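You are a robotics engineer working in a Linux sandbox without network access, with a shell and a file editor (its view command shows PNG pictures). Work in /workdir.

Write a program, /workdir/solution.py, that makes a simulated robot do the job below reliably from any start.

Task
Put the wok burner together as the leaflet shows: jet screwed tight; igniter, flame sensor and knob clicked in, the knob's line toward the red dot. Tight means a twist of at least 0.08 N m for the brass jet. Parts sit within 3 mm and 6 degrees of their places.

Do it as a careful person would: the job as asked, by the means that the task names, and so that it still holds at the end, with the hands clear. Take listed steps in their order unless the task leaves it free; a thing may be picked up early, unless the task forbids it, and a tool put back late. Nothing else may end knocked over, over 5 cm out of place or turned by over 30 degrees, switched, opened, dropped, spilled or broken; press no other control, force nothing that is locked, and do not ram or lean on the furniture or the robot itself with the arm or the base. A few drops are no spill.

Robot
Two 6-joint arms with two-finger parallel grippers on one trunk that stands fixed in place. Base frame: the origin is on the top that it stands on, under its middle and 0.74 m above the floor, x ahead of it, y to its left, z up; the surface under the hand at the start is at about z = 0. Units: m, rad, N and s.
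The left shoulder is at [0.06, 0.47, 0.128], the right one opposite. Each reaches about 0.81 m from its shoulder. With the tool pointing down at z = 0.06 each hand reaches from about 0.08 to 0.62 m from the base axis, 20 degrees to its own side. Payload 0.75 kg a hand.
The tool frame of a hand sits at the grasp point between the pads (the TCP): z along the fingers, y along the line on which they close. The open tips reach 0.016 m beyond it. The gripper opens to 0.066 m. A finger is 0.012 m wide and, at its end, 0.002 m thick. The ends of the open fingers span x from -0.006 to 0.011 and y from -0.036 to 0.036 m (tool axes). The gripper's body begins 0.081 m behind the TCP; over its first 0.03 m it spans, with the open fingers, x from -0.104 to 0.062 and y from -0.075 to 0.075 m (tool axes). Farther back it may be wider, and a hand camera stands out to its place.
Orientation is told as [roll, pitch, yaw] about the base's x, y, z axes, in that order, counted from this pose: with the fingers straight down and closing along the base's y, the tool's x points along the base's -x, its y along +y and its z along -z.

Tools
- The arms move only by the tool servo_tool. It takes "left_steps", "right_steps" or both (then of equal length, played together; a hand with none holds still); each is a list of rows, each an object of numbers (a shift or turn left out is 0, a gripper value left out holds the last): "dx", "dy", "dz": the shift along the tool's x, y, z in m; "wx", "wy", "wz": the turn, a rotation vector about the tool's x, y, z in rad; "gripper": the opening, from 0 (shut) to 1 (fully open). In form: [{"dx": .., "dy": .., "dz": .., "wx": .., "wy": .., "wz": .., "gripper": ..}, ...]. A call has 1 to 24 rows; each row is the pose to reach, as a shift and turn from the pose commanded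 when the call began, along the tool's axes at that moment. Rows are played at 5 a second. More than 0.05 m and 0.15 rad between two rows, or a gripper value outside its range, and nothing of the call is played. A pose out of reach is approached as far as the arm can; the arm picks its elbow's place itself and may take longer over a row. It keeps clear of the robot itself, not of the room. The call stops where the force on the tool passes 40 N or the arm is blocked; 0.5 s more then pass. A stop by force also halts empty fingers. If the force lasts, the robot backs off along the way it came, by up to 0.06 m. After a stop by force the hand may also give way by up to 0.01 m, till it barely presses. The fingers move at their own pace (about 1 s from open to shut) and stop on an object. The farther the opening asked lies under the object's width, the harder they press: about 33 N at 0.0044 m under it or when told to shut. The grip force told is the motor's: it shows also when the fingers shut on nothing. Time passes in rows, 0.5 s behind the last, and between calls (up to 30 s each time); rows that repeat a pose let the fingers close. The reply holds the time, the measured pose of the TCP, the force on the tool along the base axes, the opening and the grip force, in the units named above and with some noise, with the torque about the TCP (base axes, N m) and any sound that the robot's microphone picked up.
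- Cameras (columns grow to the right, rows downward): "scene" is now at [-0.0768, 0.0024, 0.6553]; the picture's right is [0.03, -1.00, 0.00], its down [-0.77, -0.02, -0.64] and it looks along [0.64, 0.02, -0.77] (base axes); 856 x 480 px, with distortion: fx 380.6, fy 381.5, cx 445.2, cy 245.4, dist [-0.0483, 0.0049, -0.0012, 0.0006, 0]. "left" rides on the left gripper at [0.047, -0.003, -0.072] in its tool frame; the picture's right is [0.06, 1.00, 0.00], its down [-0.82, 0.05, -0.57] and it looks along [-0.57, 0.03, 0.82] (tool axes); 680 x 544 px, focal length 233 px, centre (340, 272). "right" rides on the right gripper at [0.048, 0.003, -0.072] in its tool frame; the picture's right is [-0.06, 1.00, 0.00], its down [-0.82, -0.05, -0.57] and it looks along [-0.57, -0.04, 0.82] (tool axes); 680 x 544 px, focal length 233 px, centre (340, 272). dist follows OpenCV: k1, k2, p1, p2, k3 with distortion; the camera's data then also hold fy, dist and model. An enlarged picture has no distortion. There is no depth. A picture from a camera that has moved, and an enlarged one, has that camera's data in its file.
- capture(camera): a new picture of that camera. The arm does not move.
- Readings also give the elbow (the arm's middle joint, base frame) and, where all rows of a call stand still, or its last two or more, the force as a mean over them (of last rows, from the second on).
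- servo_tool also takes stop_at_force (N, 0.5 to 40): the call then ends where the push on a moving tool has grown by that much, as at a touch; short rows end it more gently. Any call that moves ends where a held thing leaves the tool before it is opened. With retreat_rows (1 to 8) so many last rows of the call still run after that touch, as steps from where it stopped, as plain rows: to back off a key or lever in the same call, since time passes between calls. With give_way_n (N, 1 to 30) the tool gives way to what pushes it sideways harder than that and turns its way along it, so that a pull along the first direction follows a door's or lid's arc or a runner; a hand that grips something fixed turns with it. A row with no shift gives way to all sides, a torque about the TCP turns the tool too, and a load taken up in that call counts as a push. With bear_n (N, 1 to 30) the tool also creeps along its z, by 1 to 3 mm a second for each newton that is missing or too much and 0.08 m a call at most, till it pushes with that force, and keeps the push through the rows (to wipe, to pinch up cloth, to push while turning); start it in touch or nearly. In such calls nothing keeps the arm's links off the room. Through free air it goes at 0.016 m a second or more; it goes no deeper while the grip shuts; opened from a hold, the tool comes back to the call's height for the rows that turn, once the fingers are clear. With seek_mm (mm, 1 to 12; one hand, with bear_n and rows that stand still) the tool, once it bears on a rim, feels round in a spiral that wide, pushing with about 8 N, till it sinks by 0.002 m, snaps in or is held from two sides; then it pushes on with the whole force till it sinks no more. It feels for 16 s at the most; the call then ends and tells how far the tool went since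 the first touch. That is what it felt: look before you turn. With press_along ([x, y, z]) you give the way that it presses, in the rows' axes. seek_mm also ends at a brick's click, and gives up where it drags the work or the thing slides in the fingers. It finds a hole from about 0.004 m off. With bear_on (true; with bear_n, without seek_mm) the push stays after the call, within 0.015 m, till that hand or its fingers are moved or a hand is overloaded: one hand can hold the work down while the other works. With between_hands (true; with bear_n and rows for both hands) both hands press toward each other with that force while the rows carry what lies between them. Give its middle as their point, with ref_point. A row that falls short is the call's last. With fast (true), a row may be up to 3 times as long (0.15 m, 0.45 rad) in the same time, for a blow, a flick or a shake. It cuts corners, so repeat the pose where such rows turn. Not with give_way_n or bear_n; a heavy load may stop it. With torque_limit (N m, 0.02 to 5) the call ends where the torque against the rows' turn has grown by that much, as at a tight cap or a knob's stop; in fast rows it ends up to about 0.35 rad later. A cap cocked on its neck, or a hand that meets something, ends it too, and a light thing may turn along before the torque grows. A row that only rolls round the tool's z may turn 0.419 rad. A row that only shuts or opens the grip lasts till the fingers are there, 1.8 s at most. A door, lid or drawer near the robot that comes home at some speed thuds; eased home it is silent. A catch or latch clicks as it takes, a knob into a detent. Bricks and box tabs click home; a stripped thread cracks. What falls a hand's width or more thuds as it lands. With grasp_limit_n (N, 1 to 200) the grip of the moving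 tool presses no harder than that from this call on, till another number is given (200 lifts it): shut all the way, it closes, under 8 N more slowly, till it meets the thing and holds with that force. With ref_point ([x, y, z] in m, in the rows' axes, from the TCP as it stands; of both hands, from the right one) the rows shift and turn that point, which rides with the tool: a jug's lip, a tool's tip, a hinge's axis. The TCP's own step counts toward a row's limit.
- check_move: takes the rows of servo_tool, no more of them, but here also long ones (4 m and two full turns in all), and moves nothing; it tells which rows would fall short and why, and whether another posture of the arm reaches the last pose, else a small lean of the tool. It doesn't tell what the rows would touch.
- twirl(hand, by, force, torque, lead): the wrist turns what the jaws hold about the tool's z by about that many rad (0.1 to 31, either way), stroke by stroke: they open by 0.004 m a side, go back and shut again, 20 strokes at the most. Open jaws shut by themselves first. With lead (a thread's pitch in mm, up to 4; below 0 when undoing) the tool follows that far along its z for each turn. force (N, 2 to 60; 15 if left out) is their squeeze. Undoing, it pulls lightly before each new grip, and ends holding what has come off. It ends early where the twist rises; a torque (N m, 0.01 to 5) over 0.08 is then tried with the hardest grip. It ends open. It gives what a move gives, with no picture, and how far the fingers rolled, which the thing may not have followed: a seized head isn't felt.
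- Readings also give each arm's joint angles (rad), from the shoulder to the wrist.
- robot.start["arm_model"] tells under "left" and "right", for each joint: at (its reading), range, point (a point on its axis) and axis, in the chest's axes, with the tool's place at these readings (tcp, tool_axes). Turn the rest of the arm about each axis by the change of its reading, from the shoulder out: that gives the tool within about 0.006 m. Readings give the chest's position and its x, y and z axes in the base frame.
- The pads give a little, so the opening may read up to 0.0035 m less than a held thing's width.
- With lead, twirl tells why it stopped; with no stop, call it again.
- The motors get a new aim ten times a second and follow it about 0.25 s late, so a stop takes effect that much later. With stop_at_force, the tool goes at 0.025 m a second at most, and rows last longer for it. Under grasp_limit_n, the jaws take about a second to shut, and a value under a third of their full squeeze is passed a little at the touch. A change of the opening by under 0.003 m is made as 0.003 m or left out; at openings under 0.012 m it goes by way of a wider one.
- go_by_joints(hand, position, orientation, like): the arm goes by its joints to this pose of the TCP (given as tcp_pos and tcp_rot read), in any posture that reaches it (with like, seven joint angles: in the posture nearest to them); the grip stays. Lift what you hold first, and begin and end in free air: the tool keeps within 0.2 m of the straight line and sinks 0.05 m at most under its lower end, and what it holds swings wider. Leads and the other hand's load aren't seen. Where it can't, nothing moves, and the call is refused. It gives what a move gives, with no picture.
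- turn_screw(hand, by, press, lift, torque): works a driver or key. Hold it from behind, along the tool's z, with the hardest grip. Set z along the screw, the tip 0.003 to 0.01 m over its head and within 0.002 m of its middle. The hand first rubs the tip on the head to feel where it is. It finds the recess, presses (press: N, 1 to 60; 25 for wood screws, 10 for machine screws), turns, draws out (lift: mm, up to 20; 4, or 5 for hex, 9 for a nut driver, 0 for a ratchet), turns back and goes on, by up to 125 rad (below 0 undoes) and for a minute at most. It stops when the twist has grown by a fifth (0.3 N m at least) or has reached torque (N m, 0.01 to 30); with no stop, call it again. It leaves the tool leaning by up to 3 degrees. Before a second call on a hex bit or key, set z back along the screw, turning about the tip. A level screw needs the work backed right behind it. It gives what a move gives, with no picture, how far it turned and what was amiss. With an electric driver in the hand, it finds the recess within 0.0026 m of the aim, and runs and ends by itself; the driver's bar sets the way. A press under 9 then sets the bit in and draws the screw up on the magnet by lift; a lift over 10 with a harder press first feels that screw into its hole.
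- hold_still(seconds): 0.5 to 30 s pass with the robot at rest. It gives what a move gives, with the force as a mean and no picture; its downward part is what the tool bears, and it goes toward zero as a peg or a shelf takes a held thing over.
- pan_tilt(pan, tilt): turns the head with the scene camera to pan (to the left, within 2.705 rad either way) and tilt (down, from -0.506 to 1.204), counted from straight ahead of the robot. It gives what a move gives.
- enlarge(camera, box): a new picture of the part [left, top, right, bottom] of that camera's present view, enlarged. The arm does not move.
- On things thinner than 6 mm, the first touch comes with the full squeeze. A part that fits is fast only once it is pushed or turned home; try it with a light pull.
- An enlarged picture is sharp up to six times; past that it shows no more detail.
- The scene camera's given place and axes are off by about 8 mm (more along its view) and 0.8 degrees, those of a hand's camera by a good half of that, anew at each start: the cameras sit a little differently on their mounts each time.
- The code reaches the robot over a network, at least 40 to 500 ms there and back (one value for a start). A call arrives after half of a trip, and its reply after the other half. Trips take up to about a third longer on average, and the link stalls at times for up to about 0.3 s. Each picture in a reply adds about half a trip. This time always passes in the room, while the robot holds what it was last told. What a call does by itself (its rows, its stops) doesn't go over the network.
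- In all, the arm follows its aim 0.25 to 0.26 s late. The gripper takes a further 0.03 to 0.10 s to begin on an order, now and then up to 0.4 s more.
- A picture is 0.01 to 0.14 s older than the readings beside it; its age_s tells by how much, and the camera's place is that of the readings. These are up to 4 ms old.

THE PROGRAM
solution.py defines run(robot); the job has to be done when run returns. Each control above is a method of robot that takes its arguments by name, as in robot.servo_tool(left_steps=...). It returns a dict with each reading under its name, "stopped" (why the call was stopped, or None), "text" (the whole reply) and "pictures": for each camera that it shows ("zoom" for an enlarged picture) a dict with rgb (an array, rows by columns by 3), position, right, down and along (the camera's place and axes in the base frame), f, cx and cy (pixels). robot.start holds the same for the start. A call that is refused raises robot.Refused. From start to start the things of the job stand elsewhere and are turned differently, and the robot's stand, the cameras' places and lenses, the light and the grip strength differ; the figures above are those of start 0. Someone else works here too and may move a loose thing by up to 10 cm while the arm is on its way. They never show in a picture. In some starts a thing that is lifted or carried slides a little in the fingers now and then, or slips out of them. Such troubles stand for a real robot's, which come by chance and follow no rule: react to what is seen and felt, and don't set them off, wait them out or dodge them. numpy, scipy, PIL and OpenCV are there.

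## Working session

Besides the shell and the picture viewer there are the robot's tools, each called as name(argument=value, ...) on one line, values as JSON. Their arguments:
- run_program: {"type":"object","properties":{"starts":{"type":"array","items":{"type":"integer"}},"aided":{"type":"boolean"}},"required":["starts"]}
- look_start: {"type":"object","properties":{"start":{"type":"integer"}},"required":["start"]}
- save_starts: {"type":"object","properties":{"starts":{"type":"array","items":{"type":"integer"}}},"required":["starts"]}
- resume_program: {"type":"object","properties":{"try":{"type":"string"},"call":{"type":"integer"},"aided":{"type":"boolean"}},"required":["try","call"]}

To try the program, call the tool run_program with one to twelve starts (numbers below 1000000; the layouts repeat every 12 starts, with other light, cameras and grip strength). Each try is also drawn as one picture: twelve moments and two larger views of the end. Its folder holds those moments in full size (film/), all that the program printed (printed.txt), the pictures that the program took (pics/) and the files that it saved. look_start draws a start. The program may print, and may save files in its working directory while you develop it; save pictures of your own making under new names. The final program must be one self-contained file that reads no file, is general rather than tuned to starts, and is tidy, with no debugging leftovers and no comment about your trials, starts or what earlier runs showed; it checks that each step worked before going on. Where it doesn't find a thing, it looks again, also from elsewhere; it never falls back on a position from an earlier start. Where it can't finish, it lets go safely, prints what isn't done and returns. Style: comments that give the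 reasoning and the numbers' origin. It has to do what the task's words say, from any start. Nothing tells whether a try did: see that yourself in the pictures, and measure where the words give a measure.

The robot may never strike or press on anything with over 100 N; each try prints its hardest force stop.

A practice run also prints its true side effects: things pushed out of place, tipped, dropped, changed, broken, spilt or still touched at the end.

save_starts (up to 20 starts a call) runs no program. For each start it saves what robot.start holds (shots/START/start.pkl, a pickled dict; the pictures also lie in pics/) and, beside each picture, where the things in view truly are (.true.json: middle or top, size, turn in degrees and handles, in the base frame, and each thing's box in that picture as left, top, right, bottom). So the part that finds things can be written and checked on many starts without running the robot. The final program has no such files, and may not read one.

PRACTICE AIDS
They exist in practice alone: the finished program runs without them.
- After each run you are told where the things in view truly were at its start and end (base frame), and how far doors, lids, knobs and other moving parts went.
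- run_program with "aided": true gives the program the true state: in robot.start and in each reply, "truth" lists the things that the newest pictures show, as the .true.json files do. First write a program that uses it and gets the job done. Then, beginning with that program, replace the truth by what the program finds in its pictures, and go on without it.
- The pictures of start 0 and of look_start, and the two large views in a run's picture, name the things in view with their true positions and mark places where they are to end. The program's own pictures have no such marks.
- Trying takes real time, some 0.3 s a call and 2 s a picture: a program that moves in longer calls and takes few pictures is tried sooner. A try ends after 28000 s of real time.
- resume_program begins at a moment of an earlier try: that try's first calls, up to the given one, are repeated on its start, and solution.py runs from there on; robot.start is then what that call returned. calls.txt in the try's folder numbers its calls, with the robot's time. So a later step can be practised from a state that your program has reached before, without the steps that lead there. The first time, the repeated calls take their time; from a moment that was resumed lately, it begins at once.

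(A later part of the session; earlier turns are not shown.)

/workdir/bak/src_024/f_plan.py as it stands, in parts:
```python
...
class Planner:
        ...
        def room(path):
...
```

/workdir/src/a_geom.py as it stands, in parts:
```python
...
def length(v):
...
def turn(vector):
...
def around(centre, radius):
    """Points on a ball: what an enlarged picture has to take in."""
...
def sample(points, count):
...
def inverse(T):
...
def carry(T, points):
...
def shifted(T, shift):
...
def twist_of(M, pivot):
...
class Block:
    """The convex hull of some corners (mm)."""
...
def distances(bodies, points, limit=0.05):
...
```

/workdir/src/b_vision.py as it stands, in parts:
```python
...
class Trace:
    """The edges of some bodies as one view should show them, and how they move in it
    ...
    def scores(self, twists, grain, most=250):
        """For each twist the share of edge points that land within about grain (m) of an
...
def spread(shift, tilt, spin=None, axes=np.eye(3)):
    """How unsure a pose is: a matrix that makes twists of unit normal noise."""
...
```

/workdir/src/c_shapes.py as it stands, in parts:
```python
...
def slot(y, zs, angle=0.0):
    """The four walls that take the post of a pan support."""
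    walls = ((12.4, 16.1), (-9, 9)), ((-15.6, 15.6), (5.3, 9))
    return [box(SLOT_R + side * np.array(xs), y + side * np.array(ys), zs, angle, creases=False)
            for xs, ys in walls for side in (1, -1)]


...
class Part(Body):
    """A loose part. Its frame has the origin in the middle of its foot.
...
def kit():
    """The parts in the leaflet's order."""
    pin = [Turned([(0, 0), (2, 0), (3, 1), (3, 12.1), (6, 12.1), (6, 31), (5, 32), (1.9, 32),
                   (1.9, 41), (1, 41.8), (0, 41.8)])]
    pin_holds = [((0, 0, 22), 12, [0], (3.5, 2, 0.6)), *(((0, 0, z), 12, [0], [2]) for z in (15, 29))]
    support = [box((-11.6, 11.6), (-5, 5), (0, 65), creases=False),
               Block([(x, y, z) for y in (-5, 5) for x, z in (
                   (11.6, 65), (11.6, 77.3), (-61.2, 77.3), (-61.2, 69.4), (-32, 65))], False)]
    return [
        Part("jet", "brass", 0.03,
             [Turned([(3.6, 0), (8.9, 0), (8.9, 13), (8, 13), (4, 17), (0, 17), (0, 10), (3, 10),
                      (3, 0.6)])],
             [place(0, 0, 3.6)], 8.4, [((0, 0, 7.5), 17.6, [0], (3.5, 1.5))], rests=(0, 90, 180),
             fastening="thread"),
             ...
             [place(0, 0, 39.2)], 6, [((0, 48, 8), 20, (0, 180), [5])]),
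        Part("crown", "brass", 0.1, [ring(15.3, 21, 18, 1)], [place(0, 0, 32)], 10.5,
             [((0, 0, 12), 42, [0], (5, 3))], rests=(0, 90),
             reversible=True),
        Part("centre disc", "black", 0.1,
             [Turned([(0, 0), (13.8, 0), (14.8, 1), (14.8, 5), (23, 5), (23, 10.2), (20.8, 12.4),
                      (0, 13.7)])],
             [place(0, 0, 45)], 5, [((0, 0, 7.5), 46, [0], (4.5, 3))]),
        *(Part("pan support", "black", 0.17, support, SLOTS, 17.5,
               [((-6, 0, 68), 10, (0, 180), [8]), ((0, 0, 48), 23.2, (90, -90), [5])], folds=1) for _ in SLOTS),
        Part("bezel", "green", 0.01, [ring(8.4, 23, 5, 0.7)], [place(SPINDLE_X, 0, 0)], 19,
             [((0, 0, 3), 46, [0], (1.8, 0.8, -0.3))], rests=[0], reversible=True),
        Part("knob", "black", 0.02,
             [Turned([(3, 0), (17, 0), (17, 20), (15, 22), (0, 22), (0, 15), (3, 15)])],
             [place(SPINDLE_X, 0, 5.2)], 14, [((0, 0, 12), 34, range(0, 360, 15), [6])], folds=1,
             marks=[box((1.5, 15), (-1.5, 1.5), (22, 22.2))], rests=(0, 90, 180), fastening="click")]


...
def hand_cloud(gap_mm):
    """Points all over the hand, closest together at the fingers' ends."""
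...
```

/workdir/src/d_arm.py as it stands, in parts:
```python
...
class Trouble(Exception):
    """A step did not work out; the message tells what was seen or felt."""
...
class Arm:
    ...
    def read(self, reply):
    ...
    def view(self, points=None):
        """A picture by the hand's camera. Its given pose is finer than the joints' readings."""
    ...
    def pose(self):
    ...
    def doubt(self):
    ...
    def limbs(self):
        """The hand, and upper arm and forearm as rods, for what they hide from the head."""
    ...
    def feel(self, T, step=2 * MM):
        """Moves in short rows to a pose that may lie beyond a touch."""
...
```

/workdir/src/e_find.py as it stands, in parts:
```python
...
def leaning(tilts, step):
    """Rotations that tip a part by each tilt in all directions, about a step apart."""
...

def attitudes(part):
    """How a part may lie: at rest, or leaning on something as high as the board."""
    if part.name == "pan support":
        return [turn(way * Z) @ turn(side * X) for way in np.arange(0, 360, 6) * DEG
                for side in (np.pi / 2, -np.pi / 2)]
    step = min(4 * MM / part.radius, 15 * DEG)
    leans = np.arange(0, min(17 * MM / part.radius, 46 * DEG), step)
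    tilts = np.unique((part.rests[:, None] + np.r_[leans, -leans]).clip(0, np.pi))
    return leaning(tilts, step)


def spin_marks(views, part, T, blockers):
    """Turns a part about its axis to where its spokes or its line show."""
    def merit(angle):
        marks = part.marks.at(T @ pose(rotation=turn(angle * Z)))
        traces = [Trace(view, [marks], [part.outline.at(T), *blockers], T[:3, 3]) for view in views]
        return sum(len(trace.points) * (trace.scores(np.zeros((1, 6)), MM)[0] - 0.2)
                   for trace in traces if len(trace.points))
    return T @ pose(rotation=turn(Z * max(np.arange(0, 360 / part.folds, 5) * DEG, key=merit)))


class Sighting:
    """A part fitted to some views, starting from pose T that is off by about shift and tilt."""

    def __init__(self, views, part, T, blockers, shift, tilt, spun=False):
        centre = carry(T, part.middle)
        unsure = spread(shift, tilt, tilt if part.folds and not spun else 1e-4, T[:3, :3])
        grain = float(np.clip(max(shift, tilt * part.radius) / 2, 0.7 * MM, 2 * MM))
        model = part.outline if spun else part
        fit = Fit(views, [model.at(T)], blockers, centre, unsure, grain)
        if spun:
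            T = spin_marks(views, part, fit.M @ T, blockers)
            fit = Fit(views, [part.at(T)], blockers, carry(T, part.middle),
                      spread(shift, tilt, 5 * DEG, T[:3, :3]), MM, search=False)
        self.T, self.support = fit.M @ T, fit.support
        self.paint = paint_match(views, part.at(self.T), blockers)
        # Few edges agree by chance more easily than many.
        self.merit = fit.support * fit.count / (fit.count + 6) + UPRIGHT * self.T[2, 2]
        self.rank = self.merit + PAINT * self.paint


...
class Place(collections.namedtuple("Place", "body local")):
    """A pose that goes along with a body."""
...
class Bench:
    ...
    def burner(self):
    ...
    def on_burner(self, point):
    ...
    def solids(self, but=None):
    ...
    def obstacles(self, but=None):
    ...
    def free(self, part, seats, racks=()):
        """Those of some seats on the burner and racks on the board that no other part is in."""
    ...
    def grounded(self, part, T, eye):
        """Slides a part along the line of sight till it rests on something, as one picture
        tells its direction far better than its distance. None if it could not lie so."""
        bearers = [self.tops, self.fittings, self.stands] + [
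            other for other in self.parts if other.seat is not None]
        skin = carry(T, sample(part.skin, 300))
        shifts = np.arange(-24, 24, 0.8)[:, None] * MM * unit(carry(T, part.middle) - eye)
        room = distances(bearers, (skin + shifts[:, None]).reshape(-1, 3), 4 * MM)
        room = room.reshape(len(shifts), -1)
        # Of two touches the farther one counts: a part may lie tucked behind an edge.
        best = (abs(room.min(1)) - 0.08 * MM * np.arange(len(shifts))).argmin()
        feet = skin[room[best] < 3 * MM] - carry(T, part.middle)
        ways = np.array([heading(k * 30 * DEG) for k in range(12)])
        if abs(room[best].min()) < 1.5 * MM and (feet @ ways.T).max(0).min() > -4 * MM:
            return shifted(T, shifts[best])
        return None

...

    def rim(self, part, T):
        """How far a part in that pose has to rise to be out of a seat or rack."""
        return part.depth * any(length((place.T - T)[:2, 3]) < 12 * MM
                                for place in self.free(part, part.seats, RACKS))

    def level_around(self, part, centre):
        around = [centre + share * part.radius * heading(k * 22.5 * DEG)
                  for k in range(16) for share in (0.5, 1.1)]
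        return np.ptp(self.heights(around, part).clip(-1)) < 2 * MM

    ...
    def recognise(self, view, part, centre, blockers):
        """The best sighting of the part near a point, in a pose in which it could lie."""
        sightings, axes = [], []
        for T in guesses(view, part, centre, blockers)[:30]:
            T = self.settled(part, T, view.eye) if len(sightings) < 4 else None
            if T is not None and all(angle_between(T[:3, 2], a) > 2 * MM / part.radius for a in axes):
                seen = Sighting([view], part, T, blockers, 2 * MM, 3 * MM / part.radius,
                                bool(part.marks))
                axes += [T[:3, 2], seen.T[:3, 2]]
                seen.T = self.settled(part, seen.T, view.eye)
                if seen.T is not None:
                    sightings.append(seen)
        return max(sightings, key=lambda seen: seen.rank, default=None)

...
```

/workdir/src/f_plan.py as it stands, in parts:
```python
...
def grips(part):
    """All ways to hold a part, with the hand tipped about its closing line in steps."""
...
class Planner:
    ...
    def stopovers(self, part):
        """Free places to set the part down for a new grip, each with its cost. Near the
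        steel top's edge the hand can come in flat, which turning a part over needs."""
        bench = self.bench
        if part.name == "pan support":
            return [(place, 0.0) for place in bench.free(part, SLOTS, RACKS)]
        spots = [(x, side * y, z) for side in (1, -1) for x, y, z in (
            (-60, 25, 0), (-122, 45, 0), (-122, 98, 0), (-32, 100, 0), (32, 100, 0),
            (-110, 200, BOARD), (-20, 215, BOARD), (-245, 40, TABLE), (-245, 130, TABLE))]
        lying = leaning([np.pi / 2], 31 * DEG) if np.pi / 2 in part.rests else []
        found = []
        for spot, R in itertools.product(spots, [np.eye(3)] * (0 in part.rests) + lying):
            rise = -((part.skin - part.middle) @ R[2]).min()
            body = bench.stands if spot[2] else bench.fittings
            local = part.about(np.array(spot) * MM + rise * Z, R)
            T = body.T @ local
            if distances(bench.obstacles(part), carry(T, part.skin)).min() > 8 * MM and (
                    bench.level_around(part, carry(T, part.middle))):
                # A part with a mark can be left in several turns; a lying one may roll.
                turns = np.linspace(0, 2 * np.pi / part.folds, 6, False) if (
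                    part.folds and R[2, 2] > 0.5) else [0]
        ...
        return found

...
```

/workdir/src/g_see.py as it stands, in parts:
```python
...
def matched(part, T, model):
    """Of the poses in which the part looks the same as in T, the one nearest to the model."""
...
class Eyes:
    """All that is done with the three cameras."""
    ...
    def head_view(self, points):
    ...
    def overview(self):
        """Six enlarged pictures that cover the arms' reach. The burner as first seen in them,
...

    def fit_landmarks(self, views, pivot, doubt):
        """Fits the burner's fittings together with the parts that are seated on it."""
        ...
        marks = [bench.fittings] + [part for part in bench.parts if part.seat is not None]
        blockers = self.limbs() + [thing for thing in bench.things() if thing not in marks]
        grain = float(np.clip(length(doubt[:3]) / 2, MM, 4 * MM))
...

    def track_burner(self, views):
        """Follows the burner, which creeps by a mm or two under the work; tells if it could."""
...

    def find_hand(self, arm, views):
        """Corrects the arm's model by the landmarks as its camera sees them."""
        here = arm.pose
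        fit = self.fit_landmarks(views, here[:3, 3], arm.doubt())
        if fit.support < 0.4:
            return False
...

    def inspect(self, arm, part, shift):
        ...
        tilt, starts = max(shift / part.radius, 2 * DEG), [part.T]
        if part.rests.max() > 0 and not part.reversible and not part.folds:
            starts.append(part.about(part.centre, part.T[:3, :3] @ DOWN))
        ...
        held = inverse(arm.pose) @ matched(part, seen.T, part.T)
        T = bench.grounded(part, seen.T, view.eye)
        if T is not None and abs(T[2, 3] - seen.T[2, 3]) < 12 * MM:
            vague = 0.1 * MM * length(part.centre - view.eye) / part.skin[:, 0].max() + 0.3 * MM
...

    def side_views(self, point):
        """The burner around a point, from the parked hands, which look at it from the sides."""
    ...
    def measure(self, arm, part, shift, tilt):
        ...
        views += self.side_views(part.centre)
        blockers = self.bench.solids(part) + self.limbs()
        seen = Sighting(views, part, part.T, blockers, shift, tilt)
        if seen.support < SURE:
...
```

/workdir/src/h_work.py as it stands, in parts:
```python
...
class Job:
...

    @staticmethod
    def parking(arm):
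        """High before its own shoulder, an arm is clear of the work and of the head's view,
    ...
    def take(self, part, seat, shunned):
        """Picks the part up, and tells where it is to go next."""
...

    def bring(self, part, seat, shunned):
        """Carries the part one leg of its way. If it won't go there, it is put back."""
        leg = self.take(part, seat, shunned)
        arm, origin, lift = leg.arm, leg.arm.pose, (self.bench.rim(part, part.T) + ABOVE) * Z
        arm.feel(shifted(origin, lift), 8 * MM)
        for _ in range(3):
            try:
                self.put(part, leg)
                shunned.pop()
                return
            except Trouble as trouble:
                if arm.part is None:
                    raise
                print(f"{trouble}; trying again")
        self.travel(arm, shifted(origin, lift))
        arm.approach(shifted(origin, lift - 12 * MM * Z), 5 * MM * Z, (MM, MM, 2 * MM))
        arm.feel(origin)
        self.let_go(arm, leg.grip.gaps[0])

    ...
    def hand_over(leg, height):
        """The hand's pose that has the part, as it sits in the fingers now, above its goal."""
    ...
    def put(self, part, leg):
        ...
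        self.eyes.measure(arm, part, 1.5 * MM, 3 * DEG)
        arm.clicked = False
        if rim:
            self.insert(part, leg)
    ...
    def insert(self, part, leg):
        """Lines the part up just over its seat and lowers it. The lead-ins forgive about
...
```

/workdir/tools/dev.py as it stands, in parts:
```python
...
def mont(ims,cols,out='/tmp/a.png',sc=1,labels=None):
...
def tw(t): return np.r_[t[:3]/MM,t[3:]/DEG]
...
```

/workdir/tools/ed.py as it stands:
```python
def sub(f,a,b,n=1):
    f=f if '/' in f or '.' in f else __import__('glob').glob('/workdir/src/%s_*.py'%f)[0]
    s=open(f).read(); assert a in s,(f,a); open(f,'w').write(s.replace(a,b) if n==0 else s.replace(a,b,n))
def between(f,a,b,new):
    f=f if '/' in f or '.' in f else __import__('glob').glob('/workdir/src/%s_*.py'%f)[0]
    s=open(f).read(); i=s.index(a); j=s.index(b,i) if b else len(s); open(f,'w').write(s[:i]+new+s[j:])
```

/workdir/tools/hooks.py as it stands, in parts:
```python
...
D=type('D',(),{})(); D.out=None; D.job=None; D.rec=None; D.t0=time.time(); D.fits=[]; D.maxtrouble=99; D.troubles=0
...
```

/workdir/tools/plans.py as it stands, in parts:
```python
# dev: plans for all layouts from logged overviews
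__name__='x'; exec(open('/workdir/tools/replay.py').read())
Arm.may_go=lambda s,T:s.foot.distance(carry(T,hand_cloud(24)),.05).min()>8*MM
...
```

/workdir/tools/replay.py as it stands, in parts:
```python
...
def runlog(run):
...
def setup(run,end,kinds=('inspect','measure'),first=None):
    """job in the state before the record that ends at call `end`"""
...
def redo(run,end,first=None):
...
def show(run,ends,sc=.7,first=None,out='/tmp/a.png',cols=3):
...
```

```bash
cd /workdir && cat > /tmp/e1.py <<'E'
import sys; sys.path.insert(0,'tools')
from ed import *
# support model
between('c','    support = [box','    return [\n        Part("jet"','''    support = [Block([(x, y, z) for y in (-5, 5) for x, z in outline], False) for outline in (
        ((-11, 0), (11, 0), (12, 1), (12, 64), (-12, 64), (-12, 1)),
        ((12, 64), (12, 75.8), (9.8, 78), (-60.8, 78), (-62, 76.8), (-62, 70.5), (-60.8, 69.3),
         (-30, 64)))]
    support_holds = [((-6, 0, 68), 10, (0, 180), [8]),
                     *(((0, 0, z), 24, (90, -90), (5, 1, -1)) for z in (47, 36))]
''')
between('c','        *(Part("pan support"','        Part("bezel"','''        *(Part("pan support", "black", 0.17, support, SLOTS, 17.5, support_holds, folds=1,
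               rests=[90]) for _ in SLOTS),
''')
# attitudes
between('e','def attitudes(part):','    step = min(4 * MM','''def lying(part, step):
    """Rotations that lay a part on its side, which for a pan support is either of its faces."""
    spins = (90, -90) if part.name == "pan support" else [0]
    return [R @ turn(spin * DEG * Z) for R in leaning([np.pi / 2], step) for spin in spins]


def attitudes(part):
    """How a part may lie: at rest, or leaning on something as high as the board."""
    if part.name == "pan support":
        return [lean @ R for lean in leaning([0, 14 * DEG], 15 * DEG) for R in lying(part, 8 * DEG)] + [
            turn(way * DEG * Z) for way in range(0, 360, 8)]
''')
between('e','def spin_marks','        self.T, self.support = fit.M','''def spin_marks(views, part, T, blockers):
    """Turns a part about its axis to where its spokes or its line show clearly better."""
    def merit(angle):
        marks = part.marks.at(T @ pose(rotation=turn(angle * Z)))
        traces = [Trace(view, [marks], [part.outline.at(T), *blockers], T[:3, 3]) for view in views]
        return sum(len(trace.points) * (trace.scores(np.zeros((1, 6)), MM)[0] - 0.1 - 0.1 * bool(angle))
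                   for trace in traces if len(trace.points))
    return T @ pose(rotation=turn(Z * max(np.arange(0, 360 / part.folds, 4) * DEG, key=merit)))


class Sighting:
    """A part fitted to some views, starting from pose T that is off by about shift and tilt."""

    def __init__(self, views, part, T, blockers, shift, tilt):
        unsure = spread(shift, tilt, tilt if part.folds and not part.marks else 1e-4, T[:3, :3])
        grain = float(np.clip(max(shift, tilt * part.radius) / 2, 0.7 * MM, 2 * MM))
        model = part.outline if part.marks else part
        fit = Fit(views, [model.at(T)], blockers, carry(T, part.middle), unsure, grain)
        if part.marks:
            T = spin_marks(views, part, fit.M @ T, blockers)
            fit = Fit(views, [part.at(T)], blockers, carry(T, part.middle),
                      spread(shift, tilt, 5 * DEG, T[:3, :3]), MM, search=False)
''')
sub('e','''3 * MM / part.radius,
                                bool(part.marks))''','3 * MM / part.radius)')
# stopovers
between('f','''        if part.name == "pan support":
            return [(place, 0.0)''','        spots = [','')
between('f','        lying = leaning','            rise = ','''        sides = lying(part, 31 * DEG) if np.pi / 2 in part.rests else []
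        found = []
        if part.name == "pan support":
            found = [(place, 0.7 * (place.body is bench.stands))
                     for place in bench.free(part, SLOTS, RACKS)]
            sides *= int(part.T[2, 2] < 0.5)
        for spot, R in itertools.product(spots, [np.eye(3)] * (0 in part.rests) + sides):
''')
# landmarks
between('g','    def fit_landmarks','        blockers = self.limbs() + [thing','''    def fit_landmarks(self, views, pivot, doubt, others=()):
        """Fits the burner's fittings together with the parts that are seated on it."""
        bench = self.bench
        marks = [bench.fittings, *others] + [part for part in bench.parts if part.seat is not None]
''')
sub('g','def find_hand(self, arm, views):','def find_hand(self, arm, views, others=()):')
sub('g','''arm.doubt())
        if fit.support < 0.4:''','''arm.doubt(), others)
        if fit.support < 0.4 or fit.count < 60:''')
between('g','    def side_views','        blockers = self.bench.solids(part) + self.limbs()\n        seen','''    def aligned(self, view, point, doubt, others):
        """Corrects one view's pose by the landmarks in it; tells if it could."""
        fit = self.fit_landmarks([view], point, doubt, others)
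        view.T = inverse(fit.M) @ view.T
        return fit.support > 0.45 and fit.count > 100

    def side_views(self, point, others):
        """The burner around a point, from the parked hands, which look at it from the sides."""
        views = [arm.view(around(0.7 * point + 0.3 * self.bench.burner[:3, 3], 0.1))
                 for arm in self.arms if arm.parked]
        return [view for view in views
                if self.aligned(view, point, spread(6 * MM, 0.7 * DEG), others)]

    def views_of(self, arm, part):
        """Views of a part at the hand from all three cameras, brought into agreement by the
        landmarks. Beside the burner there may be none; then the hand's own view has to do."""
        wide, close = arm.view(), arm.view(around(part.centre, part.radius + 15 * MM))
        head = self.head_view(around(part.centre, part.radius + 25 * MM))
        others = [] if self.bench.on_burner(part.centre) else [self.bench.stands]
        if others:
            if not (self.find_hand(arm, [wide, close], others)
                    and self.aligned(head, part.centre, spread(1.5 * MM, 0.1 * DEG), others)):
                return [close]
        elif not any([self.track_burner([head]), self.find_hand(arm, [wide, close])]):
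            self.overview()
            raise Trouble("the burner is not where it was seen")
        return [close, head, *self.side_views(part.centre, others)]

    def measure(self, arm, part, shift, tilt):
        """Finds a held or placed part; each view gives the distance that the others lack."""
        held = arm.part is part
        if held:
            part.T = arm.pose @ inverse(arm.grip.G)
        views = self.views_of(arm, part)
        if held:
            part.T = arm.pose @ inverse(arm.grip.G)
''')
# put back
between('h','    def bring(self','    @staticmethod\n    def hand_over','''    def bring(self, part, seat, shunned):
        """Carries the part one leg of its way. If it won't go there, it is put back."""
        leg = self.take(part, seat, shunned)
        ground = self.bench.fittings if self.bench.on_burner(part.centre) else self.bench.stands
        origin = Place(ground, inverse(ground.T) @ part.T)
        leg.arm.feel(shifted(leg.arm.pose, (self.bench.rim(part, part.T) + ABOVE) * Z), 8 * MM)
        for _ in range(3):
            try:
                self.put(part, leg)
                shunned.pop()
                return
            except Trouble as trouble:
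                if leg.arm.part is None:
                    raise
                print(f"{trouble}; trying again")
        self.put(part, leg._replace(goal=origin, grip=leg.grip._replace(gaps=leg.grip.gaps[::-1])))

''')
sub('h','''        arm.clicked = False
        if rim:''','''        hand = carry(self.hand_over(leg, part.fall), hand_cloud(round(arm.gap / MM)))
        if distances([self.bench.tops, *self.bench.obstacles(part)], hand).min() < -3 * MM:
            raise Trouble(f"the {part.name} has shifted too far in the fingers")
        arm.clicked = False
        if rim:''')
E
python3 /tmp/e1.py && cat > /tmp/r1.py <<'E'
__name__='x'; exec(open('/workdir/tools/replay.py').read())
import io
def cmp(run,words,kinds=('inspect','measure')):
    for r in runlog(run)[2]:
        if r[2] in kinds:
            k=[x[1] for x in r[3] if isinstance(x,tuple) and x[0]=='part'][0]
            if not any(w in KIT[k].name for w in words): continue
            job,rec,args=setup(run,r[1]); D.out=o=io.StringIO(); t=time.time()
            try: getattr(job.eyes,r[2])(*args)
            except Trouble as e: pass
            except AssertionError as e: print(r[1],'replay ends'); continue
            p=args[1]; old=r[5]['parts'][k][0]
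            l=o.getvalue().strip().split('\n')[-1]
            print(r[1],r[2][:4],p.name[:6],re.sub(' +',' ',l[l.find(' at '):].split('inhand')[0])[:75],'%.2f/%d'%D.fits[-1],'d',None if old is None or p.T is None else tw(twist_of(p.T@inverse(old),p.centre)).round(1),'%.1fs'%(time.time()-t))
KIT=kit()
if len(sys.argv)>2: cmp(sys.argv[1],sys.argv[2].split(','),sys.argv[3].split(',') if len(sys.argv)>3 else ('inspect','measure'))
E
cp /tmp/r1.py tools/cmp.py; for r in 145 153; do python3 tools/cmp.py 027_start$r head,knob; done; python3 tools/cmp.py 027_start154 support inspect
```

```text
599 insp burner  at [ 59.4 215.9 -44.8] tilt 0.2 yaw 119.9 ERR [ 1.7 0.2 -0.1] tilt 0/0 0.7 0.76/986 d [ 0.  0.  0.  0. -0. -0.] 0.2s
602 insp burner  at [ 59.3 215.7 -45.2] tilt 0.2 yaw 119.9 ERR [ 1.7 0. -0.5] tilt 0/0 0.73 0.74/888 d [ 0.  0. -0. -0. -0.  0.] 0.2s
611 meas burner  at [-0.4 0.5 42.2] tilt 0.3 yaw -120.8 ERR [ 0.2 -0.2 -0.1] tilt 0/0 0.67/ 0.62/2048 d [-0.  0.  0.  0. -0. -0.] 0.9s
619 meas burner  at [ 0.1 -0.2 28.5] tilt 0.4 yaw -120.0 ERR [ 0.6 0.2 -0.8] tilt 0/0 0.66/ 0.60/2029 d [ 0. -0.  0. -0. -0.  0.] 0.9s
627 meas burner  at [ 0.7 0.7 18.7] tilt 0.2 yaw -120.3 ERR [ 0.1 0. -0.6] tilt 0/0 0.68/86 0.61/2687 d [-0.  0. -0.  0.  0.  0.] 1.1s
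1098 insp knob  at [-119.5 -438.4 -49. ] tilt 27.9 yaw -176.5 ERR [ 0.5 -0.5 -0.2] tilt 28 0.86/322 d [ 0.  0. -0. -0.  0. -0.] 0.2s
1101 insp knob  at [-119.1 -438.1 -49.3] tilt 28.0 yaw -176.4 ERR [ 0.9 -0.2 -0.5] tilt 28 0.85/322 d [ 0.  0. -0. -0. -0.  0.] 0.2s
1111 meas knob  at [-114.3 -2. 38. ] tilt 0.2 yaw -0.9 ERR [ 0.4 -0. -0.9] tilt 0/1 0.69/3 0.78/452 d [ 0. -0. -0. -0. -0. -0.] 1.1s
1119 meas knob  at [-116. 0.2 23. ] tilt 0.1 yaw 0.1 ERR [ 0.5 0.2 -0.9] tilt 0/1 0.71/224 0.78/473 d [ 0. -0. -0. -0.  0. -0.] 1.0s
1127 meas knob  at [-115.5 -0.2 22.4] tilt 0.4 yaw 0.0 ERR [ 0.2 -0.2 -0.5] tilt 0/1 0.70/ 0.77/475 d [ 0. -0. -0. -0.  0. -0.] 1.1s
1135 meas knob  at [-114.9 0.2 6.5] tilt 0.3 yaw -2.6 ERR [ 0.5 0.2 -0.4] tilt 0/0 0.80/24 0.73/879 d [-0.1 -0.   0.1 -0.   0.  -0. ] 1.1s
1140 meas knob  at [-115. 0.2 6.4] tilt 0.1 yaw -2.3 ERR [ 0.5 0.2 -0.5] tilt 0/0 0.74/453 0.65/782 d [-0.   0.   0.  -0.   0.   0.1] 1.1s
1155 meas knob  at [-115. 0. 5.2] tilt 0.1 yaw -2.3 ERR [ 0.5 0.1 -0.7] tilt 0/0 0.74/465  0.69/811 d [-0. -0. -0.  0. -0.  0.] 1.2s
360 insp burner  at [ 58.9 215.3 -44.8] tilt 0.2 yaw -119.9 ERR [-3. 0.6 -0.1] tilt 0/0 0.7 0.73/978 d [ 0. -0. -0. -0.  0. -0.] 0.2s
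363 insp burner  at [ 58.8 215.4 -44.7] tilt 0.2 yaw -119.9 ERR [-3.2 0.7 -0. ] tilt 0/0 0. 0.72/866 d [-0.  0.  0. -0. -0. -0.] 0.2s
380 meas burner  at [ 0.6 -0.5 34.2] tilt 0.8 yaw -119.5 ERR [-0.6 0.4 -0.1] tilt 1/1 0.66/ 0.59/2069 d [ 0.  0. -0.  0. -0.  0.] 0.9s
396 meas burner  at [ 0. 0.1 28.6] tilt 0.2 yaw -120.1 ERR [-0.4 0.1 0.3] tilt 0/0 0.68/825 0.59/2066 d [ 0. -0. -0.  0.  0. -0.] 0.9s
404 meas burner  at [ 0.6 0.9 18.7] tilt 0.2 yaw -119.9 ERR [ 0.2 -0.1 -0.6] tilt 0/0 0.67/ 0.58/2772 d [ 0.  0. -0.  0.  0. -0.] 0.9s
785 insp knob  at [-151.8 -429.4 -44.6] tilt 1.1 yaw 12.8 ERR [ 8. -3.1 0.5] tilt 1/0 0.8 0.83/294 d [ 0.1 -0.1  0.2  0.1 -0.   0.1] 0.2s
788 insp knob  at [-151.8 -429. -45. ] tilt 0.2 yaw 12.8 ERR [ 8. -2.8 0.1] tilt 0/0 0.81 0.81/322 d [-0.  0.  0.  0. -0.  0.] 0.2s
797 meas knob  at [-114.6 1. 36.3] tilt 0.5 yaw 0.8 ERR [-0.7 -2.4 -0.6] tilt 1/0 0.73/57 0.71/595 d [-0.1  0.1  0.1  0.   0.1  0.3] 1.1s
813 meas knob  at [-115.1 0.8 22.6] tilt 0.2 yaw 0.3 ERR [-0.1 -1.7 -0.3] tilt 0/0 0.73/4 0.71/592 d [-0.   0.1  0.1 -0.1  0.   0.1] 1.1s
821 meas knob  at [-114.9 0.3 6.4] tilt 0.3 yaw 0.4 ERR [ 0.1 -2.2 -0.5] tilt 0/0 0.78/46 0.64/949 d [-0.1  0.   0.  -0.   0.   0. ] 1.2s
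826 meas knob  at [-114.8 0.1 6.4] tilt 0.0 yaw 0.7 ERR [ 0.2 -2.3 -0.5] tilt 0/0 0.75/45 0.62/811 d [-0.  -0.   0.   0.  -0.   0.1] 1.1s
840 meas knob  at [-114.9 0.1 5.2] tilt 0.1 yaw 1.1 ERR [ 0.1 -2.3 -0.7] tilt 0/0 0.75/49 0.69/869 d [-0. -0.  0.  0. -0.  0.] 1.1s
701 insp pan su  at [ 105.7 -369.4 -48.1] tilt 1.4 yaw 0.0 ERR [ 5. 1.9 -2.6] tilt 1/0 0.91 0.91/147 d [-0.5  0.  -0.7 -0.  -0.9  0. ] 0.1s
704 insp pan su  at [ 105.5 -369.6 -48. ] tilt 1.0 yaw 0.1 ERR [ 4.6 1.8 -2.6] tilt 1/0 0.8 0.89/146 d [-0.7  0.  -0.5  0.  -1.2  0. ] 0.1s
736 insp pan su  at [-75.8 -76.4 -0.9] tilt 0.7 yaw -135.3 ERR [ 1. -0.6 -0.9] tilt 1/0 0.7 0.72/150 d [ 0.4  0.3  0.  -0.1  0.2 -0. ] 0.1s
739 insp pan su  at [-76.1 -76.1 -1.7] tilt 0.9 yaw -135.3 ERR [ 0.9 -0.1 -1.9] tilt 1/0 0. 0.78/144 d [ 0.3  0.3 -0.6 -0.5  0.6  0. ] 0.1s
777 insp pan su  at [ 107.8 -310.8 -46.8] tilt 1.0 yaw -0.2 ERR [ 5.2 1.4 -1.5] tilt 1/0 0. 0.94/99 d [ 0.4  0.  -1.   0.1 -0.2  0. ] 0.1s
780 insp pan su  at [ 107.5 -311.8 -47.8] tilt 1.3 yaw -0.3 ERR [ 4.9 0.8 -2.5] tilt 1/0 0. 0.96/123 d [ 0.4 -0.  -0.6 -0.   0.  -0. ] 0.1s
813 insp pan su  at [-76. -76.1 -0.8] tilt 0.3 yaw -135.2 ERR [ 0.8 -0.6 -0.8] tilt 0/0 0.7 0.71/150 d [ 0.3  0.3 -0.8  0.  -0.   0. ] 0.1s
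816 insp pan su  at [-76. -75.8 -1.1] tilt 0.3 yaw -135.3 ERR [ 0.9 -0.2 -1.1] tilt 0/0 0.7 0.74/145 d [ 0.3  0.2 -0.6 -0.1  0.1 -0. ] 0.1s
852 insp pan su  at [ 108.7 -250.1 -45.7] tilt 0.6 yaw -0.8 ERR [ 4.8 1.6 -0.8] tilt 1/0 0. 0.69/146 d [-0.2  2.9 -1.   3.9  0.2  0.1] 0.1s
855 insp pan su  at [ 108.6 -250.7 -46.3] tilt 0.2 yaw -0.5 ERR [ 4.7 1.4 -1.3] tilt 0/0 0. 0.76/145 d [-0.2  1.1 -1.5  1.   0.2  0.2] 0.1s
906 insp pan su  at [ 111. -189.6 -47.3] tilt 0.5 yaw 0.3 ERR [ 6.1 2. -2.5] tilt 1/0 0.95/ 0.95/105 d [ 1.5 -0.1 -0.5 -0.2  0.6  0. ] 0.1s
909 insp pan su  at [ 111. -189.6 -47.1] tilt 0.6 yaw 0.3 ERR [ 6. 2. -2.4] tilt 1/0 0.93/8 0.93/88 d [ 1.1  0.1 -0.2  0.1 -0.7  0.1] 0.1s
961 insp pan su  at [ 112.1 -188.4 -46.7] tilt 1.7 yaw -0.4 ERR [ 5.4 3. -2.4] tilt 2/0 0.9 0.94/88 d [ 1.3 -0.  -0.4  0.  -1.  -0. ] 0.0s
964 insp pan su  at [ 106.3 -188.2 -48.3] tilt 2.1 yaw -0.4 ERR [ 2.1 3.1 -2.5] tilt 2/0 0. 0.96/98 d [ 0.3  0.  -0.9  0.  -0.8 -0. ] 0.1s
967 insp pan su  at [ 104. -187.2 -49.6] tilt 3.8 yaw -0.2 ERR [ 0.9 3.7 -3.2] tilt 4/0 0.9 0.95/142 d [-0.5  0.  -1.  -0.1 -0.   0. ] 0.1s
987 insp pan su  at [ 112.5 -186.4 -46.6] tilt 3.5 yaw -2.3 ERR [ 6.4 4.5 -2.7] tilt 4/0 0. 0.77/137 d [ 2.8  2.6 -2.5  1.9 -2.2 -1.2] 0.1s
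989 insp pan su  at [ 110.7 -190. -47.4] tilt 0.5 yaw -0.4 ERR [ 5.8 2. -2.6] tilt 1/0 0.93 0.93/92 d [ 1.3 -0.5 -0.4 -0.8 -1.   0. ] 0.1s
992 insp pan su  at [ 110.3 -189.9 -46.5] tilt 0.7 yaw -0.4 ERR [ 5.3 2. -1.8] tilt 1/0 0.9 0.93/106 d [ 0.8 -0.1  0.1 -0.3 -0.3 -0. ] 0.1s
1044 insp pan su  at [ 111.5 -189.2 -46.8] tilt 1.7 yaw -0.8 ERR [ 5.8 2.5 -2.6] tilt 2/0 0. 0.94/88 d [ 1.3 -0.1 -0.4 -0.2 -1.  -0. ] 0.0s
1047 insp pan su  at [ 105.7 -187.6 -48.2] tilt 2.3 yaw -0.7 ERR [ 2.5 3.6 -2.4] tilt 2/0 0. 0.96/98 d [ 0.3  0.1 -0.9  0.  -0.9 -0.1] 0.1s
1050 insp pan su  at [ 108.2 -188.5 -46.5] tilt 0.9 yaw -0.9 ERR [ 3.3 3. -1.7] tilt 1/0 0.8 0.89/166 d [ 1.6 -0.4  0.7 -0.6 -4.2 -0.3] 0.1s
1109 insp pan su  at [ 101.4 -209.8 -39.1] tilt 90.4 yaw -42.7 ERR [4.3 0.7 1.4] tilt 90/90  0.84/105 d [-0.1 -0.1 -0.2  2.  -0.6 -0. ] 0.1s
1121 insp pan su  at [ 101.4 -209.7 -38.6] tilt 90.6 yaw -42.6 ERR [4.4 0.8 1.9] tilt 91/90  0.84/106 d [ 0.  -0.2  0.1  2.  -1.2 -0.1] 0.1s
1133 insp pan su  at [ 101.4 -209.5 -38.4] tilt 90.7 yaw -42.6 ERR [4.4 0.9 2.2] tilt 91/90  0.85/106 d [-0.  -0.2  0.3  2.4 -0.8 -0. ] 0.1s
1145 insp pan su  at [ 101.6 -209.6 -39.3] tilt 90.5 yaw -42.6 ERR [4.5 0.9 1.1] tilt 90/90  0.85/106 d [ 0.  -0.  -0.7  1.4 -1.2 -0.1] 0.1s
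```

```bash
cd /workdir && cat > /tmp/e2.py <<'E'
import sys; sys.path.insert(0,'tools')
from ed import *
sub('c','''folds=1,
               rests=[90]) for''','''folds=1,
               rests=(0, 90)) for''')
between('f','        sides = lying(part','            rise = ','''        upright = [np.eye(3)] * (0 in part.rests)
        sides, found = lying(part, 31 * DEG) * (np.pi / 2 in part.rests), []
        if part.name == "pan support":      # stands safely only in a slot or rack
            upright, sides = [], sides * int(part.T[2, 2] < 0.5)
            found = [(place, 0.7 * (place.body is bench.stands))
                     for place in bench.free(part, SLOTS, RACKS)]
        for spot, R in itertools.product(spots, upright + sides):
''')
sub('g','if part.rests.max() > 0 and not part.reversible and not part.folds:','if not part.reversible:')
between('e','    def rim(self','    def level_around','''    def holder(self, part, T):
        """The seat or rack in which a part in that pose stands, if any."""
        return next((place for place in self.free(part, part.seats, RACKS)
                     if length((place.T - T)[:2, 3]) < 12 * MM and abs(T[2, 2]) > 0.8), None)

    def rim(self, part, T):
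        """How far a part in that pose has to rise to be free."""
        return part.depth if self.holder(part, T) else 0.0

    def place_of(self, part):
        """Where the part is. A holder tells that better than a picture does."""
        holder = self.holder(part, part.T)
        ground = self.fittings if self.on_burner(part.centre) else self.stands
        T = matched(part, holder.T, part.T) if holder else part.T
        return Place(ground, inverse(ground.T) @ T)

''')
between('h','        ground = self.bench.fittings if','        leg.arm.feel(','        origin = self.bench.place_of(part)\n')
sub('e','feet = skin[room[best] < 3 * MM] - carry(T, part.middle)','feet = skin[room[best] < 3 * MM] - skin.mean(0)')
E
python3 /tmp/e2.py; python3 - <<'E'
exec(open('/workdir/tools/dev.py').read())
for p in kit(): print(p.name,p.middle/MM,sample(p.skin,300).mean(0)/MM,len(grips(p)))
E
python3 tools/cmp.py 027_start154 support inspect | cut -c1-90
cat > /tmp/p2.py <<'E'
import sys; sys.argv=sys.argv[:1]
exec(open('/workdir/tools/plans.py').read())
job,arm,p,views=redo('027_start154',1109)
t=time.time(); seat=job.bench.free(p,p.seats)[0]
try: job.planner.leg(p,seat,[])
except Trouble as e: print(e)
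print(time.time()-t)
show('027_start154',[1109],1)
E
python3 /tmp/p2.py
```

```text
jet [ 0.08 -0.    8.5 ] [0.02 0.02 7.66] 96
igniter [ 0.09  0.   20.9 ] [ 0.09 -0.05 21.06] 240
flame sensor [ 0.09  0.   20.9 ] [ 0.09 -0.05 21.06] 240
mixing tube [ 0.  0. 13.] [ 0.07 -0.01 12.98] 48
burner head [ 0.02  0.   11.7 ] [ 0.06  0.01 11.01] 224
flame ring [0.02 0.   6.5 ] [0.12 0.   6.48] 44
cover ring [0.02 0.   5.95] [ 0.11 -0.01  7.31] 44
crown [0. 0. 9.] [0.01 0.01 8.98] 96
centre disc [0.   0.   6.74] [-0.01  0.01  6.82] 96
pan support [-25.   0.  39.] [-10.43  -0.11  48.94] 556
pan support [-25.   0.  39.] [-10.43  -0.11  48.94] 556
pan support [-25.   0.  39.] [-10.43  -0.11  48.94] 556
pan support [-25.   0.  39.] [-10.43  -0.11  48.94] 556
bezel [0.  0.  2.5] [0.04 0.01 2.49] 144
knob [ 0.   0.  11.1] [ 0.25  0.04 10.78] 1152
701 insp pan su  at [ 107.5 -369.8 -44.1] tilt 1.3 yaw -0.1 ERR [6.8 1.6 1.4] tilt 1/0 0.9
704 insp pan su  at [ 107.7 -370. -44.2] tilt 0.9 yaw 0.0 ERR [6.8 1.5 1.2] tilt 1/0 0.89/
736 insp pan su  at [-76. -76.6 -0.1] tilt 0.7 yaw -135.3 ERR [ 0.7 -0.9 -0.1] tilt 1/0 0.
739 insp pan su  at [-76.6 -76.6 -0.1] tilt 0.9 yaw -135.3 ERR [ 0.3 -0.7 -0.3] tilt 1/0 0
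777 insp pan su  at [ 107.8 -310.8 -45.3] tilt 1.0 yaw -0.2 ERR [ 5.2 1.4 -0. ] tilt 1/0 0
780 insp pan su  at [ 107.5 -311.8 -47.8] tilt 1.3 yaw -0.3 ERR [ 4.9 0.8 -2.5] tilt 1/0 0
813 insp pan su  at [-76.3 -76.3 -0. ] tilt 0.3 yaw -135.2 ERR [ 0.6 -0.8 -0. ] tilt 0/0 0
816 insp pan su  at [-76.6 -76.3 0.5] tilt 0.3 yaw -135.3 ERR [ 0.3 -0.8 0.4] tilt 0/0 0.7
852 insp pan su  at [ 108.8 -250.1 -45.4] tilt 0.6 yaw -0.8 ERR [ 4.8 1.6 -0.5] tilt 1/0 0
855 insp pan su  at [ 108.9 -250.9 -45.2] tilt 0.3 yaw -0.5 ERR [ 4.9 1.2 -0.3] tilt 0/0 0
906 insp pan su  at [ 111.3 -189.5 -46.1] tilt 0.6 yaw 0.3 ERR [ 6.4 2.1 -1.3] tilt 1/0 0.
909 insp pan su  at [ 111.4 -189.5 -45.8] tilt 0.7 yaw 0.3 ERR [ 6.4 2.1 -1.1] tilt 1/0 0.
961 insp pan su  at [ 111.7 -188.4 -45.8] tilt 1.7 yaw -0.4 ERR [ 5. 3. -1.5] tilt 2/0 0.9
964 insp pan su  at [ 106.9 -188.3 -45.5] tilt 2.0 yaw -0.4 ERR [2.6 3. 0.3] tilt 2/0 0.96
967 insp pan su  at [ 104. -187.2 -49.6] tilt 3.8 yaw -0.2 ERR [ 0.9 3.7 -3.2] tilt 4/0 0.
987 insp pan su  at [ 112.5 -186.4 -46.6] tilt 3.5 yaw -2.3 ERR [ 6.4 4.5 -2.7] tilt 4/0 0
989 insp pan su  at [ 111. -189.9 -46.3] tilt 0.6 yaw -0.4 ERR [ 6.1 2. -1.5] tilt 1/0 0.9
992 insp pan su  at [ 108.4 -189.6 -40.3] tilt 0.7 yaw -0.4 ERR [3.3 2.4 4.4] tilt 1/0 0.9
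1044 insp pan su  at [ 108.7 -189.2 -41.4] tilt 1.7 yaw -0.8 ERR [3. 2.6 2.8] tilt 2/0 0.9
1047 insp pan su  at [ 105.7 -187.6 -48.2] tilt 2.3 yaw -0.7 ERR [ 2.5 3.6 -2.4] tilt 2/0 
1050 insp pan su  at [ 108.5 -188.5 -45.6] tilt 0.9 yaw -0.9 ERR [ 3.6 3. -0.8] tilt 1/0 0
1109 insp pan su  at [ 101.4 -209.8 -39.1] tilt 90.4 yaw -42.7 ERR [4.3 0.7 1.4] tilt 90/9
1121 insp pan su  at [ 101.4 -209.7 -38.6] tilt 90.6 yaw -42.6 ERR [4.4 0.8 1.9] tilt 91/9
1133 insp pan su  at [ 101.4 -209.5 -38.4] tilt 90.7 yaw -42.6 ERR [4.4 0.9 2.2] tilt 91/9
1145 insp pan su  at [ 101.6 -209.6 -39.3] tilt 90.5 yaw -42.6 ERR [4.5 0.9 1.1] tilt 90/9
1109     0    seen_at right [-0.  -0.   2.3 -0.  -0.  -0. ] left [-0.1 -0.1  1.9  0.   0.   0. ]
1109     0 inspect right pan support at [ 101.4 -209.8  -39.1] tilt 90.4 yaw -42.7 ERR [4.3 0.7 1.4] tilt 90/90 0.84/105 0.22/105 (0.1s) 
1109     0 leg pan support n10 tot 6.7 room [ 7. 12.] | R th-68 [lean23 c1.5] [lean-68 c2.2]  (0.2s) 
0.22334933280944824
1109     0    seen_at right [-0.  -0.   2.3 -0.  -0.  -0. ] left [-0.1 -0.1  1.9  0.   0.   0. ]
1109     0 inspect right pan support at [ 101.4 -209.8  -39.1] tilt 90.4 yaw -42.7 ERR [4.3 0.7 1.4] tilt 90/90 0.84/105 0.22/105 (0.1s) 
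```

View /tmp/a.png

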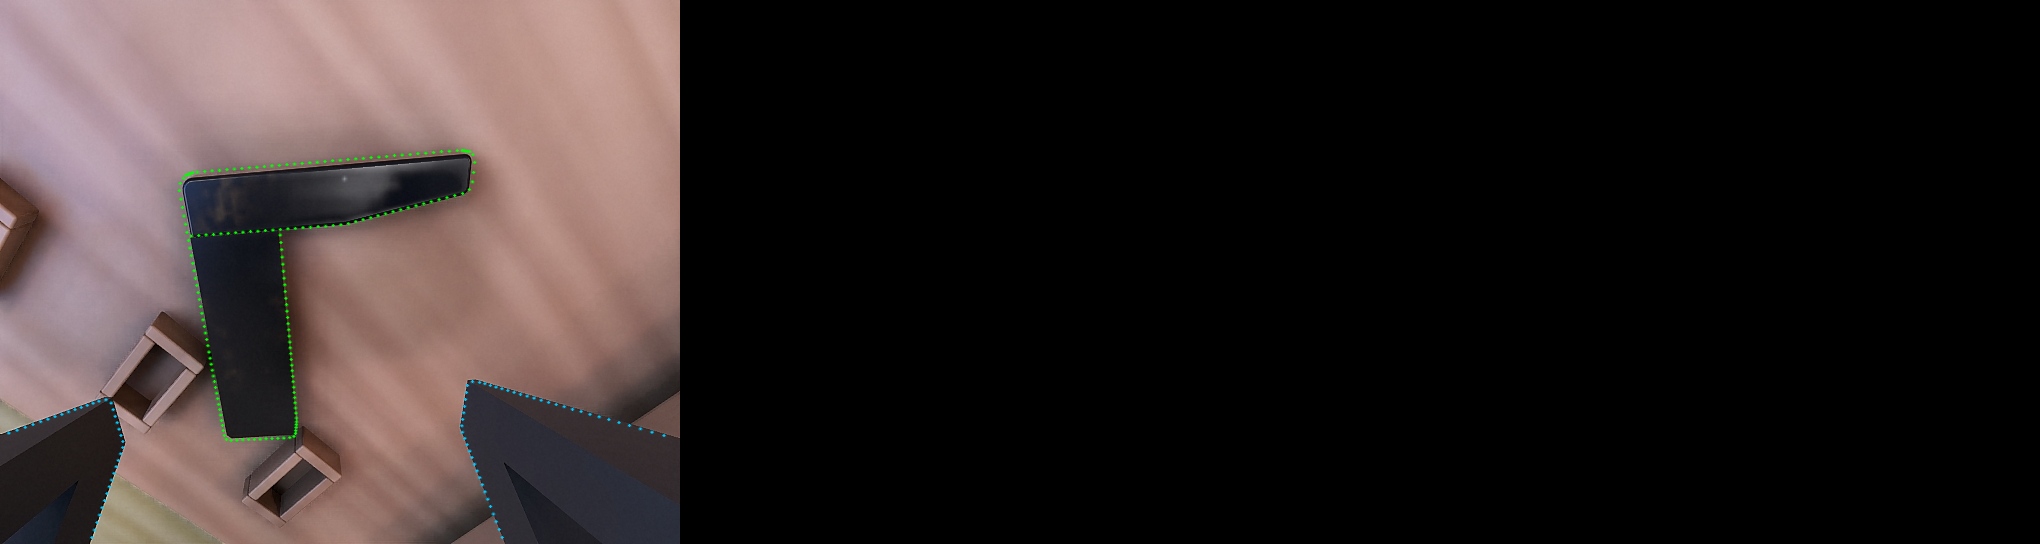

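```bash
cd /workdir && python3 - <<'E'
import sys; sys.path.insert(0,'tools')
from ed import *
sub('g','        T = bench.grounded(part, seen.T, view.eye)\n','        T = None if bench.holder(part, seen.T) else bench.grounded(part, seen.T, view.eye)\n')
E
cat > /tmp/p3.py <<'E'
__name__='x'; exec(open('/workdir/tools/replay.py').read())
Eyes.side_views=lambda *a:[]
show('027_start154',[923,1006],.6,out='/tmp/b.png')
show('027_start149',[328,584],.6,out='/tmp/c.png')
mont([np.array(Image.open('/tmp/%s.png'%k)) for k in 'bc'],1)
E
python3 /tmp/p3.py; grep " leg " runs/027_start149/out.txt | head -8 | cut -c1-250
```

```text
 917     0    seen_at right [-0.2 -0.   0.5  0.2  0.  -0. ] left [-0.  -0.1  0.   0.1  0.  -0. ]
 917     0 find_hand True 0.55/913 (0.2s) 
 917     0 measure right pan support at [ 108.8 -372.8  -15.1] tilt 1.1 yaw -0.7 ERR [ 7.   0.9 -1.3] tilt 1/0 0.55/913 0.46/467 0.74/214 (0.4s) 
1000     0    seen_at right [ 0.3  0.  -0.8  0.4  0.1  0. ] left [ 0.3 -0.2 -0.7  0.2  0.1  0. ]
1000     0 find_hand True 0.56/885 (0.2s) 
1000     0 measure right pan support at [ 109.2 -370.2  -15.4] tilt 0.7 yaw -0.5 ERR [ 7.7  1.1 -1.4] tilt 1/1 0.56/885 0.47/466 0.70/214 (0.4s) 
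 322     0 find_hand False 0.00/0 (0.0s) 
 322     0 measure right flame sensor at [-232.7 -149.1  -37.5] tilt 89.3 yaw -55.4 ERR [-1.7  3.3 -1.2] tilt 89/91 0.00/0 0.64/140 (0.1s) 
 578     0 find_hand False 0.00/0 (0.0s) 
 578     0 measure right flame sensor at [-236.6 -149.7  -38.3] tilt 89.3 yaw -43.3 ERR [-1.8  2.9  0. ] tilt 89/89 0.00/0 0.65/143 (0.1s) 
  72    82 leg jet n402 tot 5.3 room [12. 12.] | L th-0 [lean-0 c1.2] [lean0 c1.1]  (5.2s) 
 169   218 leg igniter n4 tot 5.2 room [12. 12.] | R th52 [lean-37 c0.9] [lean52 c1.3]  (0.2s) 
 309   286 leg flame sensor n689 tot 12.3 room [ 4. 12.] | R th-120 [lean-27 c2.5] [-234. -148.  -51.][lean-30 c1.4] | R th52 [lean-38 c1.1] [lean52 c1.3]  (11.9s) 
 438   340 leg flame sensor n835 tot 12.6 room [ 7. 12.] | R th-120 [lean-26 c2.8] [-234. -148.  -51.][lean-30 c1.4] | R th52 [lean-38 c1.1] [lean52 c1.3]  (12.9s) 
 565   396 leg flame sensor n839 tot 13.5 room [ 7. 12.] | R th-120 [lean-26 c3.7] [-234. -148.  -51.][lean-30 c1.4] | R th52 [lean-38 c1.1] [lean52 c1.3]  (12.1s) 
 710   450 leg flame sensor n875 tot 13.8 room [ 7. 12.] | R th128 [lean34 c2.5] [-234. -148.  -51.][lean38 c2.9] | R th52 [lean-38 c1.1] [lean52 c1.3]  (13.7s) 
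 838   511 leg flame sensor n848 tot 14.6 room [ 7. 12.] | R th-120 [lean-26 c4.7] [-234. -148.  -51.][lean-30 c1.4] | R th52 [lean-38 c1.1] [lean52 c1.3]  (12.9s) 
 977   578 leg flame sensor n762 tot 14.7 room [ 7. 12.] | R th128 [lean33 c3.4] [-234. -148.  -51.][lean38 c2.9] | R th52 [lean-38 c1.1] [lean52 c1.3]  (11.9s) 
```

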